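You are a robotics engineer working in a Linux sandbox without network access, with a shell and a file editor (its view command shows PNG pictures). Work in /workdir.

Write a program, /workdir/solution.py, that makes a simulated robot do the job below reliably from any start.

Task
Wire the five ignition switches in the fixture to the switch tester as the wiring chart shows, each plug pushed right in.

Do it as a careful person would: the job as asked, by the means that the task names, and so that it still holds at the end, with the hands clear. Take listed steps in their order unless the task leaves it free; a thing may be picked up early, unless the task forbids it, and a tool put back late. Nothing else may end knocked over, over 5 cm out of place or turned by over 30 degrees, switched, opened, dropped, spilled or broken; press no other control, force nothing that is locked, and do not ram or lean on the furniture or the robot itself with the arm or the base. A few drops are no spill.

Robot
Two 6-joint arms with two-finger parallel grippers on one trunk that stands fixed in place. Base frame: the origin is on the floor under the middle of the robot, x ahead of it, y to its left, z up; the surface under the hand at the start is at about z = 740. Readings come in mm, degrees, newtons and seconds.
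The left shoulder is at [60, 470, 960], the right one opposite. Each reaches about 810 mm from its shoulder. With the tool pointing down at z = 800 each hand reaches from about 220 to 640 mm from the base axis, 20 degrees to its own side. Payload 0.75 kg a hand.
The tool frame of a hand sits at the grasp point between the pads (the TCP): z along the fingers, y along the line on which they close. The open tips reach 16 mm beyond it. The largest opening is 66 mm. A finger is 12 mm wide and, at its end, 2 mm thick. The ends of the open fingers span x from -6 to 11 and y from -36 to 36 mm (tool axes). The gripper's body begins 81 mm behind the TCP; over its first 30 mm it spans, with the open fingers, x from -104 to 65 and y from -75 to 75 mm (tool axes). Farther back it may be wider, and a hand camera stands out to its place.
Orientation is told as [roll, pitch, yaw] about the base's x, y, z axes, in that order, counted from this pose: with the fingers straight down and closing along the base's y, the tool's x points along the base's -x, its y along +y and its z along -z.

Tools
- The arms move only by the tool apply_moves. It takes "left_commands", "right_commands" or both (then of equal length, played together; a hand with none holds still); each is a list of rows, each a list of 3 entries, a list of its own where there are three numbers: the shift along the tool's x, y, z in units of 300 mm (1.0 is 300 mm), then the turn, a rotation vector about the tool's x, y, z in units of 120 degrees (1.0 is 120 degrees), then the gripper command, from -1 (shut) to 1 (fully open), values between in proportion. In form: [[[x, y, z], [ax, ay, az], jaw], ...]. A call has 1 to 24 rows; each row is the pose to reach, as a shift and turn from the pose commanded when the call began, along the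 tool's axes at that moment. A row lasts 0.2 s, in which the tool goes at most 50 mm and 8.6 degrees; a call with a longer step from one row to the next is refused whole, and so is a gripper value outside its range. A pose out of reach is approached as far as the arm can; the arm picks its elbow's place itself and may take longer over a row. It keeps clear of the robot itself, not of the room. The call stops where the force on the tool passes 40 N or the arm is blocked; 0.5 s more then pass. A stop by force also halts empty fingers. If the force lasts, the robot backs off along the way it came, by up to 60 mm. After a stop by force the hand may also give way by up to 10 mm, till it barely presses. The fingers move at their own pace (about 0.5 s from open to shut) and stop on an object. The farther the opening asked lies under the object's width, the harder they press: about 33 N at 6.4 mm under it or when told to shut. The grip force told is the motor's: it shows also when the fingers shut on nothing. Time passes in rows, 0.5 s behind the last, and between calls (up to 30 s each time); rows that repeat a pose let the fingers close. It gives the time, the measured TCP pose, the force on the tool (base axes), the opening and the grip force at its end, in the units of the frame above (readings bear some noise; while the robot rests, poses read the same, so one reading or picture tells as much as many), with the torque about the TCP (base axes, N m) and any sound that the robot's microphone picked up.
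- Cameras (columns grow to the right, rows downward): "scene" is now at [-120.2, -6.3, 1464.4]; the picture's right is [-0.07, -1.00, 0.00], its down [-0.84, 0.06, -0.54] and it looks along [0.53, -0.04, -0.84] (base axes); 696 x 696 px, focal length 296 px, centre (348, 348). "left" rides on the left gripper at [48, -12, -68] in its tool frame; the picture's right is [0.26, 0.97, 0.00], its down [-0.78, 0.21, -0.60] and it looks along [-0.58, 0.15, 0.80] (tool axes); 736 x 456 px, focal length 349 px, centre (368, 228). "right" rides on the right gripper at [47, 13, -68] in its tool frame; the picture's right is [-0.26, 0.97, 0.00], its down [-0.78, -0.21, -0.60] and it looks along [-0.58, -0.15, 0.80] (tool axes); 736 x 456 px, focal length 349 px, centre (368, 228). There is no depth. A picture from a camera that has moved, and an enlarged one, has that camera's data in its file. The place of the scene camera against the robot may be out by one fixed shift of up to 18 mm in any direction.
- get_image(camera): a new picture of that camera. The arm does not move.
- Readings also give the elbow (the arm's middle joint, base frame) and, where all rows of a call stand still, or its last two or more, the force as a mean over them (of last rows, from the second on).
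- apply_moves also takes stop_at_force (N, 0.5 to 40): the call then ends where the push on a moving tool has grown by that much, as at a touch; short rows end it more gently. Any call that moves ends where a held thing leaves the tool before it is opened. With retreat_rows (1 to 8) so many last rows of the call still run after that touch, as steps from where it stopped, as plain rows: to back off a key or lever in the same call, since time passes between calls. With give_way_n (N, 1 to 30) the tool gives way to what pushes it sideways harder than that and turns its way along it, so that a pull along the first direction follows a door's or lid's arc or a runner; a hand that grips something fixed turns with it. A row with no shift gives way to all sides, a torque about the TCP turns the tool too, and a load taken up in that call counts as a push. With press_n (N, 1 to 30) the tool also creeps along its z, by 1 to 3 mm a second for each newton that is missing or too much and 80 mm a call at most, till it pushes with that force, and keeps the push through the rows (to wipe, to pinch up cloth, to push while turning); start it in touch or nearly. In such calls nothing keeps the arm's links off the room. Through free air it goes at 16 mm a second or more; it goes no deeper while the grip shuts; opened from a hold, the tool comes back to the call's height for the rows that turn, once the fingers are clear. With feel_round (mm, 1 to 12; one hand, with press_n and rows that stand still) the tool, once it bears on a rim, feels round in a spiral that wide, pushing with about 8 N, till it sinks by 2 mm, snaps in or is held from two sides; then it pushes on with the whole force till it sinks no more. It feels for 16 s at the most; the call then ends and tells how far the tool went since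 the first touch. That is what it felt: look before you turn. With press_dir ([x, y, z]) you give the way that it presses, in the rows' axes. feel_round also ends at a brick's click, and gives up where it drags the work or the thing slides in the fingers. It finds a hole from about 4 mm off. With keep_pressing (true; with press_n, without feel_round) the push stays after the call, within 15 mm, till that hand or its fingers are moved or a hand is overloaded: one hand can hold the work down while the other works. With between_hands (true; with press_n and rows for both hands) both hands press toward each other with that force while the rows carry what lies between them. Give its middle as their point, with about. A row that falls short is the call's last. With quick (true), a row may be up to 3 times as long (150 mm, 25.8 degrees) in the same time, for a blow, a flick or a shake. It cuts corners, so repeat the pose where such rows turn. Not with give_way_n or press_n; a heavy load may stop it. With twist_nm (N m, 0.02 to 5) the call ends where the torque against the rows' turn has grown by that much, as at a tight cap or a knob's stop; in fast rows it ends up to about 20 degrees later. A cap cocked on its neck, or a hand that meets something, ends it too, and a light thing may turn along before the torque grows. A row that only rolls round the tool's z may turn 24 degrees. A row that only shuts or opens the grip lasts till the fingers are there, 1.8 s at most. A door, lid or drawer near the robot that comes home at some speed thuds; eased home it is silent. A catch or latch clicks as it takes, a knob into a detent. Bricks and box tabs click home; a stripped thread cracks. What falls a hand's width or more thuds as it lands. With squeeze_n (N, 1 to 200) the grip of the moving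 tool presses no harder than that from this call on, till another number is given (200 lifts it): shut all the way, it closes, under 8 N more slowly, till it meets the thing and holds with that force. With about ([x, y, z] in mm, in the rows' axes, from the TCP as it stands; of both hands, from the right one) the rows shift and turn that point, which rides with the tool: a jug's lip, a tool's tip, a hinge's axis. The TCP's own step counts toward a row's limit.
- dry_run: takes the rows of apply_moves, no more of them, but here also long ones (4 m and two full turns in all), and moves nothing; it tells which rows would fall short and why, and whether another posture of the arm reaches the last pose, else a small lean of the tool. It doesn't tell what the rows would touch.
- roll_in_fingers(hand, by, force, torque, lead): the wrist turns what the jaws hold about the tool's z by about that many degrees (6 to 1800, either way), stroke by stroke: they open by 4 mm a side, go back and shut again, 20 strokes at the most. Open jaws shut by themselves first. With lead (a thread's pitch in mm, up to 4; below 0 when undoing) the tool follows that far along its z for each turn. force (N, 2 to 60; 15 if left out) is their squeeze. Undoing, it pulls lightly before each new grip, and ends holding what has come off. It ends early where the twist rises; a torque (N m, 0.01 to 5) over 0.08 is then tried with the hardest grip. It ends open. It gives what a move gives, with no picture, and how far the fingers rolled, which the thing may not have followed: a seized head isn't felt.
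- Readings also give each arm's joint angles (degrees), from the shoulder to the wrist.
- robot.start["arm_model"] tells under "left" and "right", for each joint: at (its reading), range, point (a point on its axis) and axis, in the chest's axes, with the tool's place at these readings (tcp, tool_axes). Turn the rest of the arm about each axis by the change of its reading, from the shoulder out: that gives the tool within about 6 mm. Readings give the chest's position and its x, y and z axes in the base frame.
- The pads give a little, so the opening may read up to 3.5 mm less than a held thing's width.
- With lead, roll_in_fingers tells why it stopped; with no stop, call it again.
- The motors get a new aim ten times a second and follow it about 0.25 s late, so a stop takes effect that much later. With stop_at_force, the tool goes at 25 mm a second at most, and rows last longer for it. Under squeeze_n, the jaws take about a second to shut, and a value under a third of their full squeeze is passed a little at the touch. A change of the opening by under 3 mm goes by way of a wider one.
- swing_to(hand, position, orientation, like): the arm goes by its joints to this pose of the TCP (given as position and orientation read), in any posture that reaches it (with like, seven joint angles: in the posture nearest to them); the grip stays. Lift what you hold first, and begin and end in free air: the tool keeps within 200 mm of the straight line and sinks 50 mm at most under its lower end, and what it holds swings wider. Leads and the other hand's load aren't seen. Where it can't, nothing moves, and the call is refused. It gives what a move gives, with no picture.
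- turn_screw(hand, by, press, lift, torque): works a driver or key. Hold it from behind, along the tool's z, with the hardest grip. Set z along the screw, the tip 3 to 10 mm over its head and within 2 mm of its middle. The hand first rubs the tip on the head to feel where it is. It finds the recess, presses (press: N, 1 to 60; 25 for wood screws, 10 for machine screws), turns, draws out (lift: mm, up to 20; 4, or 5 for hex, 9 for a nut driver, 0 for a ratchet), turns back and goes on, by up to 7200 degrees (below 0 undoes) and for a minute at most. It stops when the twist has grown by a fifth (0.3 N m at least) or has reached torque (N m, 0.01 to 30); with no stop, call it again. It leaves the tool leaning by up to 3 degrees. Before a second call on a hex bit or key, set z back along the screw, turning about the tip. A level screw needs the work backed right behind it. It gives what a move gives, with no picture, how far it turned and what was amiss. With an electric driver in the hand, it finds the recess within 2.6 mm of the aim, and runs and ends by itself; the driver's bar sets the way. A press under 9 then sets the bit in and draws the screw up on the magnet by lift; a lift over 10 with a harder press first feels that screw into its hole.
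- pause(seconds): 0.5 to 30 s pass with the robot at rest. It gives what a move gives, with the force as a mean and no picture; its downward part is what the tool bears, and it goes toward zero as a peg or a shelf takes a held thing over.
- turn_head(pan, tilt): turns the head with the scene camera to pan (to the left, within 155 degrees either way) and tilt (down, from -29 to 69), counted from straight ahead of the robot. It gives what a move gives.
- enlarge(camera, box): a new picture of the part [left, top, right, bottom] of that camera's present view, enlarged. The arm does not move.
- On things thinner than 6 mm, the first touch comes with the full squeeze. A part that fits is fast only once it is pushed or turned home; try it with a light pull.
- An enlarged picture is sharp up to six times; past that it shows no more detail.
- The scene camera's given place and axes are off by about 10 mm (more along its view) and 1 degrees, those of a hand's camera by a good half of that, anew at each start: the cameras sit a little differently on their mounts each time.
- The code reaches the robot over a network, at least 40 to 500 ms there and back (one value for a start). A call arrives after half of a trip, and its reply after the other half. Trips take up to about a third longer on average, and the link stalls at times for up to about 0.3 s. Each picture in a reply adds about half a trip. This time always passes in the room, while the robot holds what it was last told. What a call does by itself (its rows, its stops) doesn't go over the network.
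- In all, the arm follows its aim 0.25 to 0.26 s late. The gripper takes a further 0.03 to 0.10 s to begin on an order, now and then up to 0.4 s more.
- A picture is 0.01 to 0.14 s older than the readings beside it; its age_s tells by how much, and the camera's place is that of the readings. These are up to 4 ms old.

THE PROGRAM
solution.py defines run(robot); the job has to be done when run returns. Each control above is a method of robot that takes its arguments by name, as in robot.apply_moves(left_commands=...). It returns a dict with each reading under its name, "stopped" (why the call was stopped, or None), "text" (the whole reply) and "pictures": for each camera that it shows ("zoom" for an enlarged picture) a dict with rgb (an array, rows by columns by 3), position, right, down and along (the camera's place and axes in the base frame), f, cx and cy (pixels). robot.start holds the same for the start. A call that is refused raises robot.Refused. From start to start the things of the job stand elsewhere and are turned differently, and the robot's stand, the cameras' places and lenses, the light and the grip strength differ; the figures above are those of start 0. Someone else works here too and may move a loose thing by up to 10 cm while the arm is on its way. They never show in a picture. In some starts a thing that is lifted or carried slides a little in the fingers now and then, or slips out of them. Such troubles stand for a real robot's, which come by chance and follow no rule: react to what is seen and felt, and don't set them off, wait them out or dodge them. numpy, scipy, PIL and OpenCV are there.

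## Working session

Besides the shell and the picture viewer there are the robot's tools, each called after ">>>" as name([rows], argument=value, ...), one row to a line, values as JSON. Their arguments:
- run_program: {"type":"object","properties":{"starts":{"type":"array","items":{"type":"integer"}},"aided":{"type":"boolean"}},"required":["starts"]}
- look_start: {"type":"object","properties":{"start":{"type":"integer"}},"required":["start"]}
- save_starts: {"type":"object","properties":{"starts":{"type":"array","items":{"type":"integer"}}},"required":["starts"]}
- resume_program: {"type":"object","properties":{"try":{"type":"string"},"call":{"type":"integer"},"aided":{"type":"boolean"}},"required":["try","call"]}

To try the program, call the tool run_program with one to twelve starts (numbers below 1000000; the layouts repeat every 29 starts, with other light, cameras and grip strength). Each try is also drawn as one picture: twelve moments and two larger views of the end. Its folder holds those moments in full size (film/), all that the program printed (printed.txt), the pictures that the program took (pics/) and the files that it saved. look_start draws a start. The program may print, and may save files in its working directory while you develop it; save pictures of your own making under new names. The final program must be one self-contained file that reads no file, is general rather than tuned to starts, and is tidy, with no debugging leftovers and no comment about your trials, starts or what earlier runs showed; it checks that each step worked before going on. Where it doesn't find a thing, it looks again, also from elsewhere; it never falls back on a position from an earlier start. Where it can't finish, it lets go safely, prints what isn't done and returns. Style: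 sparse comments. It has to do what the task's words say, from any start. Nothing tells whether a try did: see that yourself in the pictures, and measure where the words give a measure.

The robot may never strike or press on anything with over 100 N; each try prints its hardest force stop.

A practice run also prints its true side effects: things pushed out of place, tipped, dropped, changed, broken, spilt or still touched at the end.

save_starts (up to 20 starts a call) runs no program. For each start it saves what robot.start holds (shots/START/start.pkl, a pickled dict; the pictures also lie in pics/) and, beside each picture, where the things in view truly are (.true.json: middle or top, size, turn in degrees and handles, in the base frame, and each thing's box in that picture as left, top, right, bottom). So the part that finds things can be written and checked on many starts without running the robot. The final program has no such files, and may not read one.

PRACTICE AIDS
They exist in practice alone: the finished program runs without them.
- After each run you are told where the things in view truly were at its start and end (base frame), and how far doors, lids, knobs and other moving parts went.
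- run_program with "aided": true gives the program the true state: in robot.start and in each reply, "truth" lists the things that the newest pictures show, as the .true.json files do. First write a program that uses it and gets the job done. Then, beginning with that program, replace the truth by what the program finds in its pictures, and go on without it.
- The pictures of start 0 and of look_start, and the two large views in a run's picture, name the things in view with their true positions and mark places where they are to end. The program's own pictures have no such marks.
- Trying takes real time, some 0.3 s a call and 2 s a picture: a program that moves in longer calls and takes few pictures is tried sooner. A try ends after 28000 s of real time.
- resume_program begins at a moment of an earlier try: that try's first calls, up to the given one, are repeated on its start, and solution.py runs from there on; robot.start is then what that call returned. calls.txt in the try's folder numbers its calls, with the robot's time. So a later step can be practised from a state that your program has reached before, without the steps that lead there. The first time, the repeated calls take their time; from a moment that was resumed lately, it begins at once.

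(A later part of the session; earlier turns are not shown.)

>>> run_program(starts=[3035,3036,3037,3038,3039,3040,3041,3042,3043,3044])

```text
start 3035: the program ran to its end; ended at 514 s after 380 calls; force stops 0; side effects: none; picture: runs/037_start3035/film.png
truly, at the start (base frame, mm): red lead middle [316.0, -60.0, 743.0]; red plug middle [328.0, 208.0, 746.0], turned 118.0 degrees; red plug middle [331.0, -331.0, 746.0], turned 23.0 degrees; yellow lead middle [473.0, -13.0, 743.0]; yellow plug middle [462.0, 258.0, 746.0], turned -69.0 degrees; yellow plug middle [484.0, -285.0, 746.0], turned -162.0 degrees; green lead middle [375.0, 15.0, 743.0]; green plug middle [359.0, 287.0, 746.0], turned -106.0 degrees; green plug middle [400.0, -255.0, 746.0], turned -98.0 degrees; blue lead middle [395.0, 127.0, 743.0]; blue plug middle [387.0, 399.0, 746.0], turned 79.0 degrees; blue plug middle [412.0, -143.0, 746.0], turned 116.0 degrees; white lead middle [292.0, -12.0, 745.0]; white plug middle [316.0, 257.0, 746.0], turned -1.0 degrees; white plug middle [285.0, -281.0, 746.0], turned -167.0 degrees; switch tester middle [588.0, -80.0, 797.0], turned -90.0 degrees
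truly, at the end (base frame, mm): red lead middle [436.0, 141.0, 761.0]; red plug middle [530.0, 340.0, 779.0], turned 82.0 degrees; red plug middle [530.0, -30.0, 780.0], turned -92.0 degrees; yellow lead middle [426.0, 115.0, 761.0]; yellow plug middle [530.0, 290.0, 780.0], turned -90.0 degrees; yellow plug middle [530.0, 20.0, 780.0], turned -90.0 degrees; green lead middle [426.0, 55.0, 755.0]; green plug middle [530.0, 240.0, 780.0], turned 0.0 degrees; green plug middle [530.0, -130.0, 780.0], turned 177.0 degrees; blue lead middle [427.0, 6.0, 755.0]; blue plug middle [530.0, 190.0, 780.0], turned 23.0 degrees; blue plug middle [531.0, -180.0, 780.0], turned 111.0 degrees; white lead middle [405.0, 20.0, 757.0]; white plug middle [530.0, 140.0, 780.0], turned -90.0 degrees; white plug middle [530.0, -80.0, 779.0], turned -90.0 degrees; dial hub middle [383.0, -450.0, 745.0], turned -90.0 degrees
All five switches are wired as the chart shows.

start 3036: the program ran to its end; ended at 528 s after 380 calls; force stops 0; side effects: none; picture: runs/037_start3036/film.png
truly, at the start (base frame, mm): red lead middle [352.0, -85.0, 743.0]; red plug middle [384.0, 185.0, 747.0], turned -100.0 degrees; red plug middle [338.0, -355.0, 746.0], turned -55.0 degrees; yellow lead middle [421.0, -74.0, 743.0]; yellow plug middle [468.0, 193.0, 746.0], turned -84.0 degrees; yellow plug middle [375.0, -341.0, 746.0], turned -116.0 degrees; green lead middle [298.0, -14.0, 743.0]; green plug middle [306.0, 257.0, 746.0], turned -147.0 degrees; green plug middle [289.0, -286.0, 746.0], turned -71.0 degrees; blue lead middle [380.0, -14.0, 743.0]; blue plug middle [356.0, 257.0, 746.0], turned 108.0 degrees; blue plug middle [408.0, -284.0, 747.0], turned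 -80.0 degrees; white lead middle [416.0, 103.0, 743.0]; white plug middle [451.0, 370.0, 746.0], turned -157.0 degrees; white plug middle [362.0, -161.0, 747.0], turned -108.0 degrees; switch tester middle [588.0, -130.0, 797.0], turned -90.0 degrees
truly, at the end (base frame, mm): red lead middle [400.0, 74.0, 760.0]; red plug middle [500.0, 253.0, 780.0], turned 13.0 degrees; red plug middle [531.0, -80.0, 780.0], turned 135.0 degrees; yellow lead middle [399.0, 43.0, 758.0]; yellow plug middle [506.0, 204.0, 780.0], turned -84.0 degrees; yellow plug middle [531.0, -30.0, 780.0], turned -91.0 degrees; green lead middle [403.0, -15.0, 761.0]; green plug middle [511.0, 154.0, 779.0], turned -5.0 degrees; green plug middle [531.0, -180.0, 780.0], turned 160.0 degrees; blue lead middle [408.0, -58.0, 759.0]; blue plug middle [516.0, 104.0, 779.0], turned 23.0 degrees; blue plug middle [531.0, -230.0, 780.0], turned 111.0 degrees; white lead middle [403.0, -11.0, 758.0]; white plug middle [522.0, 55.0, 780.0], turned -74.0 degrees; white plug middle [530.0, -130.0, 779.0], turned -90.0 degrees; dial hub middle [383.0, -500.0, 745.0], turned -90.0 degrees
All five switches are wired as the chart shows.

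start 3037: the program ran to its end; ended at 592 s after 424 calls; force stops 0; side effects: none; picture: runs/037_start3037/film.png
truly, at the start (base frame, mm): red lead middle [455.0, -143.0, 744.0]; red plug middle [400.0, 119.0, 746.0], turned 55.0 degrees; red plug middle [507.0, -408.0, 746.0], turned -24.0 degrees; yellow lead middle [374.0, -75.0, 743.0]; yellow plug middle [358.0, 196.0, 746.0], turned -21.0 degrees; yellow plug middle [390.0, -347.0, 746.0], turned 179.0 degrees; green lead middle [292.0, -75.0, 744.0]; green plug middle [256.0, 194.0, 746.0], turned -110.0 degrees; green plug middle [329.0, -344.0, 746.0], turned -35.0 degrees; blue lead middle [447.0, 42.0, 743.0]; blue plug middle [443.0, 312.0, 746.0], turned -63.0 degrees; blue plug middle [448.0, -229.0, 746.0], turned -96.0 degrees; white lead middle [283.0, 3.0, 743.0]; white plug middle [277.0, 274.0, 746.0], turned -112.0 degrees; white plug middle [284.0, -267.0, 746.0], turned -100.0 degrees; switch tester middle [538.0, -180.0, 797.0], turned -90.0 degrees
truly, at the end (base frame, mm): red lead middle [363.0, 24.0, 757.0]; red plug middle [452.0, 220.0, 780.0], turned -87.0 degrees; red plug middle [480.0, -130.0, 780.0], turned -153.0 degrees; yellow lead middle [354.0, 4.0, 760.0]; yellow plug middle [454.0, 170.0, 780.0], turned -88.0 degrees; yellow plug middle [480.0, -80.0, 780.0], turned 178.0 degrees; green lead middle [356.0, -58.0, 757.0]; green plug middle [456.0, 120.0, 780.0], turned 20.0 degrees; green plug middle [480.0, -230.0, 780.0], turned 91.0 degrees; blue lead middle [371.0, -87.0, 759.0]; blue plug middle [458.0, 70.0, 780.0], turned -147.0 degrees; blue plug middle [481.0, -280.0, 780.0], turned -89.0 degrees; white lead middle [336.0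, -79.0, 756.0]; white plug middle [459.0, 21.0, 780.0], turned -9.0 degrees; white plug middle [480.0, -180.0, 780.0], turned 168.0 degrees; dial hub middle [333.0, -550.0, 745.0], turned -90.0 degrees
Pushing again: the green plug at the fixture is not right in.
Pushing again: the green plug at the tester is not right in.
All five switches are wired as the chart shows.

start 3038: the program ran to its end; ended at 569 s after 420 calls; force stops 0; side effects: none; picture: runs/037_start3038/film.png
truly, at the start (base frame, mm): red lead middle [344.0, -68.0, 743.0]; red plug middle [360.0, 203.0, 746.0], turned -110.0 degrees; red plug middle [327.0, -339.0, 746.0], turned -46.0 degrees; yellow lead middle [393.0, -86.0, 743.0]; yellow plug middle [399.0, 185.0, 746.0], turned 95.0 degrees; yellow plug middle [384.0, -358.0, 746.0], turned 119.0 degrees; green lead middle [315.0, 57.0, 743.0]; green plug middle [317.0, 329.0, 746.0], turned -146.0 degrees; green plug middle [313.0, -214.0, 746.0], turned -70.0 degrees; blue lead middle [481.0, 9.0, 744.0]; blue plug middle [405.0, 265.0, 746.0], turned -47.0 degrees; blue plug middle [483.0, -258.0, 746.0], turned -62.0 degrees; white lead middle [442.0, 82.0, 743.0]; white plug middle [460.0, 352.0, 746.0], turned -143.0 degrees; white plug middle [409.0, -185.0, 746.0], turned -140.0 degrees; switch fixture middle [576.0, 188.0, 797.0], turned -85.0 degrees
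truly, at the end (base frame, mm): red lead middle [414.0, 94.0, 759.0]; red plug middle [510.0, 283.0, 780.0], turned 88.0 degrees; red plug middle [530.0, -80.0, 780.0], turned 138.0 degrees; yellow lead middle [395.0, 87.0, 754.0]; yellow plug middle [514.0, 234.0, 780.0], turned 0.0 degrees; yellow plug middle [530.0, -30.0, 779.0], turned -108.0 degrees; green lead middle [416.0, 3.0, 761.0]; green plug middle [518.0, 184.0, 780.0], turned 58.0 degrees; green plug middle [531.0, -180.0, 780.0], turned 97.0 degrees; blue lead middle [423.0, -52.0, 757.0]; blue plug middle [522.0, 134.0, 780.0], turned -54.0 degrees; blue plug middle [531.0, -230.0, 780.0], turned -180.0 degrees; white lead middle [434.0, 32.0, 759.0]; white plug middle [526.0, 84.0, 780.0], turned 63.0 degrees; white plug middle [530.0, -130.0, 779.0], turned -38.0 degrees; dial hub middle [383.0, -500.0, 745.0], turned -90.0 degrees
Pushing again: the green plug at the fixture is not right in.
Pushing again: the green plug at the tester is not right in.
Pushing again: the red plug at the tester is not right in.
All five switches are wired as the chart shows.

start 3039: the program ran to its end; ended at 501 s after 365 calls; force stops 0; side effects: none; picture: runs/037_start3039/film.png
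truly, at the start (base frame, mm): red lead middle [445.0, 43.0, 743.0]; red plug middle [435.0, 315.0, 746.0], turned -104.0 degrees; red plug middle [455.0, -228.0, 746.0], turned -40.0 degrees; yellow lead middle [434.0, -113.0, 743.0]; yellow plug middle [429.0, 158.0, 746.0], turned -71.0 degrees; yellow plug middle [440.0, -385.0, 746.0], turned -164.0 degrees; green lead middle [319.0, -179.0, 744.0]; green plug middle [254.0, 78.0, 746.0], turned 103.0 degrees; green plug middle [393.0, -437.0, 746.0], turned 55.0 degrees; blue lead middle [357.0, -56.0, 744.0]; blue plug middle [360.0, 215.0, 746.0], turned -71.0 degrees; blue plug middle [351.0, -328.0, 747.0], turned -91.0 degrees; white lead middle [296.0, 5.0, 743.0]; white plug middle [310.0, 275.0, 746.0], turned -110.0 degrees; white plug middle [279.0, -262.0, 746.0], turned -121.0 degrees; switch fixture middle [512.0, 127.0, 797.0], turned -92.0 degrees
truly, at the end (base frame, mm): red lead middle [364.0, 47.0, 755.0]; red plug middle [457.0, 229.0, 780.0], turned 87.0 degrees; red plug middle [480.0, -130.0, 780.0], turned 128.0 degrees; yellow lead middle [345.0, 27.0, 755.0]; yellow plug middle [456.0, 179.0, 780.0], turned 58.0 degrees; yellow plug middle [480.0, -80.0, 779.0], turned 150.0 degrees; green lead middle [359.0, -51.0, 760.0]; green plug middle [454.0, 129.0, 780.0], turned 4.0 degrees; green plug middle [480.0, -230.0, 780.0], turned 96.0 degrees; blue lead middle [359.0, -103.0, 757.0]; blue plug middle [452.0, 79.0, 780.0], turned 32.0 degrees; blue plug middle [480.0, -280.0, 780.0], turned 100.0 degrees; white lead middle [333.0, -71.0, 757.0]; white plug middle [451.0, 29.0, 780.0], turned 33.0 degrees; white plug middle [480.0, -180.0, 780.0], turned -133.0 degrees; dial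 hub middle [333.0, -550.0, 745.0], turned -90.0 degrees
All five switches are wired as the chart shows.

start 3040: the program ran to its end; ended at 602 s after 379 calls; force stops 0; side effects: none; picture: runs/037_start3040/film.png
truly, at the start (base frame, mm): red lead middle [392.0, 34.0, 743.0]; red plug middle [445.0, 299.0, 746.0], turned -100.0 degrees; red plug middle [341.0, -231.0, 746.0], turned -73.0 degrees; yellow lead middle [439.0, -136.0, 743.0]; yellow plug middle [423.0, 135.0, 746.0], turned -68.0 degrees; yellow plug middle [455.0, -407.0, 746.0], turned -116.0 degrees; green lead middle [297.0, -91.0, 744.0]; green plug middle [230.0, 171.0, 746.0], turned 3.0 degrees; green plug middle [354.0, -355.0, 746.0], turned -105.0 degrees; blue lead middle [354.0, 18.0, 744.0]; blue plug middle [330.0, 288.0, 746.0], turned -61.0 degrees; blue plug middle [399.0, -248.0, 746.0], turned 36.0 degrees; white lead middle [279.0, -72.0, 743.0]; white plug middle [300.0, 199.0, 746.0], turned -133.0 degrees; white plug middle [257.0, -342.0, 746.0], turned -159.0 degrees; switch fixture middle [518.0, 119.0, 797.0], turned -91.0 degrees
truly, at the end (base frame, mm): red lead middle [367.0, 32.0, 756.0]; red plug middle [462.0, 220.0, 780.0], turned 28.0 degrees; red plug middle [480.0, -130.0, 780.0], turned 104.0 degrees; yellow lead middle [358.0, 6.0, 763.0]; yellow plug middle [461.0, 170.0, 780.0], turned -91.0 degrees; yellow plug middle [480.0, -80.0, 780.0], turned 118.0 degrees; green lead middle [359.0, -55.0, 757.0]; green plug middle [460.0, 120.0, 780.0], turned 10.0 degrees; green plug middle [480.0, -230.0, 780.0], turned 108.0 degrees; blue lead middle [368.0, -89.0, 756.0]; blue plug middle [459.0, 70.0, 779.0], turned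 -4.0 degrees; blue plug middle [481.0, -280.0, 780.0], turned 91.0 degrees; white lead middle [336.0, -77.0, 757.0]; white plug middle [458.0, 20.0, 780.0], turned 28.0 degrees; white plug middle [480.0, -180.0, 780.0], turned 106.0 degrees; dial hub middle [333.0, -550.0, 745.0], turned -90.0 degrees
All five switches are wired as the chart shows.

start 3041: the program ran to its end; ended at 562 s after 412 calls; force stops 0; side effects: none; picture: runs/037_start3041/film.png
truly, at the start (base frame, mm): red lead middle [400.0, -106.0, 743.0]; red plug middle [437.0, 161.0, 746.0], turned 69.0 degrees; red plug middle [404.0, -377.0, 746.0], turned 114.0 degrees; yellow lead middle [404.0, -203.0, 745.0]; yellow plug middle [435.0, 64.0, 746.0], turned -119.0 degrees; yellow plug middle [427.0, -471.0, 746.0], turned 55.0 degrees; green lead middle [314.0, -80.0, 743.0]; green plug middle [311.0, 192.0, 746.0], turned -144.0 degrees; green plug middle [316.0, -352.0, 746.0], turned -69.0 degrees; blue lead middle [439.0, -32.0, 743.0]; blue plug middle [459.0, 239.0, 746.0], turned 43.0 degrees; blue plug middle [425.0, -303.0, 746.0], turned 134.0 degrees; white lead middle [382.0, 12.0, 743.0]; white plug middle [423.0, 280.0, 746.0], turned -159.0 degrees; white plug middle [341.0, -257.0, 746.0], turned 72.0 degrees; switch fixture middle [561.0, 64.0, 797.0], turned -89.0 degrees
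truly, at the end (base frame, mm): red lead middle [411.0, -27.0, 758.0]; red plug middle [502.0, 163.0, 780.0], turned 82.0 degrees; red plug middle [531.0, -180.0, 780.0], turned 115.0 degrees; yellow lead middle [399.0, -50.0, 756.0]; yellow plug middle [503.0, 113.0, 780.0], turned 54.0 degrees; yellow plug middle [531.0, -130.0, 780.0], turned 131.0 degrees; green lead middle [402.0, -112.0, 763.0]; green plug middle [504.0, 63.0, 780.0], turned 26.0 degrees; green plug middle [531.0, -280.0, 780.0], turned 91.0 degrees; blue lead middle [421.0, -134.0, 757.0]; blue plug middle [505.0, 13.0, 780.0], turned -84.0 degrees; blue plug middle [531.0, -330.0, 780.0], turned -91.0 degrees; white lead middle [395.0, -153.0, 758.0]; white plug middle [506.0, -37.0, 780.0], turned -87.0 degrees; white plug middle [531.0, -230.0, 780.0], turned 145.0 degrees; dial hub middle [383.0, -600.0, 745.0], turned -90.0 degrees
Pushing again: the yellow plug at the tester is not right in.
Pushing again: the green plug at the fixture is not right in.
All five switches are wired as the chart shows.

start 3042: the program ran to its end; ended at 566 s after 437 calls; force stops 0; side effects: none; picture: runs/037_start3042/film.png
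truly, at the start (base frame, mm): red lead middle [396.0, -3.0, 743.0]; red plug middle [408.0, 269.0, 746.0], turned -109.0 degrees; red plug middle [384.0, -274.0, 746.0], turned -45.0 degrees; yellow lead middle [468.0, -33.0, 744.0]; yellow plug middle [472.0, 238.0, 746.0], turned -97.0 degrees; yellow plug middle [470.0, -304.0, 746.0], turned -150.0 degrees; green lead middle [313.0, -30.0, 743.0]; green plug middle [317.0, 239.0, 746.0], turned -140.0 degrees; green plug middle [335.0, -299.0, 746.0], turned -69.0 degrees; blue lead middle [472.0, 28.0, 743.0]; blue plug middle [442.0, 297.0, 746.0], turned -45.0 degrees; blue plug middle [494.0, -242.0, 746.0], turned -86.0 degrees; white lead middle [335.0, 103.0, 744.0]; white plug middle [347.0, 374.0, 746.0], turned 104.0 degrees; white plug middle [298.0, -166.0, 747.0], turned -101.0 degrees; switch fixture middle [547.0, 224.0, 797.0], turned -91.0 degrees
truly, at the end (base frame, mm): red lead middle [406.0, 136.0, 760.0]; red plug middle [494.0, 326.0, 780.0], turned -91.0 degrees; red plug middle [531.0, -30.0, 780.0], turned -91.0 degrees; yellow lead middle [399.0, 113.0, 756.0]; yellow plug middle [493.0, 276.0, 780.0], turned 83.0 degrees; yellow plug middle [531.0, 20.0, 780.0], turned -90.0 degrees; green lead middle [401.0, 44.0, 763.0]; green plug middle [491.0, 226.0, 780.0], turned 86.0 degrees; green plug middle [531.0, -130.0, 780.0], turned 93.0 degrees; blue lead middle [405.0, 2.0, 756.0]; blue plug middle [490.0, 176.0, 780.0], turned 82.0 degrees; blue plug middle [531.0, -180.0, 780.0], turned 124.0 degrees; white lead middle [385.0, 55.0, 759.0]; white plug middle [488.0, 126.0, 780.0], turned 46.0 degrees; white plug middle [531.0, -80.0, 780.0], turned -90.0 degrees; dial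 hub middle [383.0, -450.0, 745.0], turned -90.0 degrees
Trying again: the blue plug has to be picked up anew.
Pushing again: the green plug at the tester is not right in.
Pushing again: the green plug at the fixture is not right in.
All five switches are wired as the chart shows.

start 3043: the program ran to its end; ended at 640 s after 464 calls; force stops 0; side effects: none; picture: runs/037_start3043/film.png
truly, at the start (base frame, mm): red lead middle [429.0, -51.0, 744.0]; red plug middle [410.0, 216.0, 746.0], turned 58.0 degrees; red plug middle [424.0, -320.0, 746.0], turned -36.0 degrees; yellow lead middle [490.0, 32.0, 743.0]; yellow plug middle [463.0, 302.0, 746.0], turned -66.0 degrees; yellow plug middle [517.0, -239.0, 746.0], turned -159.0 degrees; green lead middle [356.0, -115.0, 743.0]; green plug middle [413.0, 150.0, 746.0], turned 176.0 degrees; green plug middle [302.0, -382.0, 746.0], turned 79.0 degrees; blue lead middle [419.0, 34.0, 743.0]; blue plug middle [427.0, 302.0, 746.0], turned -76.0 degrees; blue plug middle [405.0, -235.0, 746.0], turned -81.0 degrees; white lead middle [341.0, 45.0, 743.0]; white plug middle [325.0, 316.0, 746.0], turned -98.0 degrees; white plug middle [359.0, -226.0, 747.0], turned -84.0 degrees; switch tester middle [588.0, -130.0, 797.0], turned -90.0 degrees
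truly, at the end (base frame, mm): red lead middle [421.0, 76.0, 759.0]; red plug middle [511.0, 279.0, 780.0], turned -90.0 degrees; red plug middle [531.0, -80.0, 780.0], turned 80.0 degrees; yellow lead middle [405.0, 65.0, 757.0]; yellow plug middle [509.0, 230.0, 780.0], turned 14.0 degrees; yellow plug middle [531.0, -30.0, 780.0], turned -93.0 degrees; green lead middle [417.0, -1.0, 757.0]; green plug middle [507.0, 180.0, 780.0], turned 24.0 degrees; green plug middle [531.0, -180.0, 780.0], turned 106.0 degrees; blue lead middle [427.0, -25.0, 756.0]; blue plug middle [504.0, 130.0, 780.0], turned -30.0 degrees; blue plug middle [531.0, -230.0, 780.0], turned -91.0 degrees; white lead middle [399.0, 15.0, 756.0]; white plug middle [502.0, 80.0, 780.0], turned 32.0 degrees; white plug middle [531.0, -130.0, 780.0], turned 102.0 degrees; dial hub middle [383.0, -500.0, 745.0], turned -90.0 degrees
Trying again: the yellow plug lies badly in the fingers.
Pushing again: the green plug at the tester is not right in.
Pushing again: the blue plug at the tester is not right in.
Pushing again: the red plug at the tester is not right in.
All five switches are wired as the chart shows.

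start 3044: the program ran to its end; ended at 577 s after 505 calls; force stops 0; side effects: none; picture: runs/037_start3044/film.png
truly, at the start (base frame, mm): red lead middle [300.0, -130.0, 743.0]; red plug middle [375.0, 89.0, 747.0], turned -151.0 degrees; red plug middle [343.0, -391.0, 746.0], turned -37.0 degrees; yellow lead middle [430.0, -21.0, 743.0]; yellow plug middle [439.0, 250.0, 750.0], turned 177.0 degrees; yellow plug middle [423.0, -293.0, 746.0], turned 26.0 degrees; green lead middle [348.0, 23.0, 743.0]; green plug middle [332.0, 292.0, 746.0], turned -91.0 degrees; green plug middle [360.0, -245.0, 746.0], turned 13.0 degrees; blue lead middle [422.0, 80.0, 743.0]; blue plug middle [442.0, 351.0, 746.0], turned -63.0 degrees; blue plug middle [401.0, -191.0, 746.0], turned -119.0 degrees; white lead middle [234.0, -95.0, 743.0]; white plug middle [223.0, 176.0, 746.0], turned -142.0 degrees; white plug middle [245.0, -367.0, 746.0], turned -47.0 degrees; switch fixture middle [527.0, 130.0, 797.0], turned -86.0 degrees
truly, at the end (base frame, mm): red lead middle [369.0, 32.0, 758.0]; red plug middle [462.0, 226.0, 780.0], turned 26.0 degrees; red plug middle [480.0, -130.0, 780.0], turned 158.0 degrees; yellow lead middle [359.0, 5.0, 758.0]; yellow plug middle [466.0, 176.0, 780.0], turned 51.0 degrees; yellow plug middle [480.0, -81.0, 780.0], turned -154.0 degrees; green lead middle [365.0, -50.0, 757.0]; green plug middle [469.0, 126.0, 779.0], turned 28.0 degrees; green plug middle [480.0, -230.0, 780.0], turned 93.0 degrees; blue lead middle [382.0, -79.0, 758.0]; blue plug middle [472.0, 77.0, 780.0], turned 5.0 degrees; blue plug middle [481.0, -280.0, 780.0], turned -89.0 degrees; white lead middle [344.0, -81.0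, 757.0]; white plug middle [476.0, 27.0, 779.0], turned 10.0 degrees; white plug middle [480.0, -180.0, 780.0], turned 128.0 degrees; dial hub middle [333.0, -550.0, 745.0], turned -90.0 degrees
Trying again: the white plug lies badly in the fingers.
All five switches are wired as the chart shows.
```

```bash
cd /workdir; cmp solution.py runs/037_start3044/solution.py && cmp solution.py runs/035_start3016/solution.py && echo same file; P="runs/03[567]_*/printed.txt"; echo tries $(ls $P | wc -l) done $(grep -l "All five" $P | wc -l) repush $(grep -l "Pushing again" $P | wc -l) repick $(grep -l "Trying again" $P | wc -l); cat $P | grep Trying | sed -E 's/(red|green|blue|white|yellow) //' | sort | uniq -c; grep -nE "#|\bopen\(|pickle|truth|imwrite" solution.py | grep -v -- "-----" | cut -c1-150
```

```text
same file
tries 29 done 29 repush 11 repick 7
      1 Trying again: another lead lies over the plug.
      2 Trying again: the plug has to be picked up anew.
      5 Trying again: the plug lies badly in the fingers.
17:# Plug frame: origin in the middle of the body, x toward the pin, z up.
23:# Panel frame: origin at the middle socket, x into the box, y to the left, z up.
28:# log(red/green) and log(blue/green), relative to the bench top.
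352:        # The sides mirror their surroundings, so the colour may begin some way inside their lower edges.
449:        self.taken = {}  # for each socket with a plug in it, how far that plug is short of home
610:    # Straighten the chart: the bars become 200 px long and their rows 32 px apart.
644:# A joint moves only once its command is this many degrees past the middle of its dead band.
647:STIFFNESS = np.array([1.5, 6.5, 5.5, 0.7, 1.3, 0.3])  # N m for each degree
671:        self.best_aim = np.array([0.0, 0.5])  # aside and up from where a socket is seen
872:# Back from a face, aside, up, and the hand's yaw and tilt.
875:# Where the head's camera is enlarged, one after the other: ahead or aside, and the radius.
960:        # The sockets are alike, so one may have been taken for the next.
1111:# Where a well held plug lies in the tool frame.
1125:# The gripper's rail, bracket, camera and wrist in the tool frame.
1130:# Opposite corners of what it has to keep clear of, in a panel's frame.
1305:    # The fingers narrow above any cable that lies beside the plug, and only then go right down.
```

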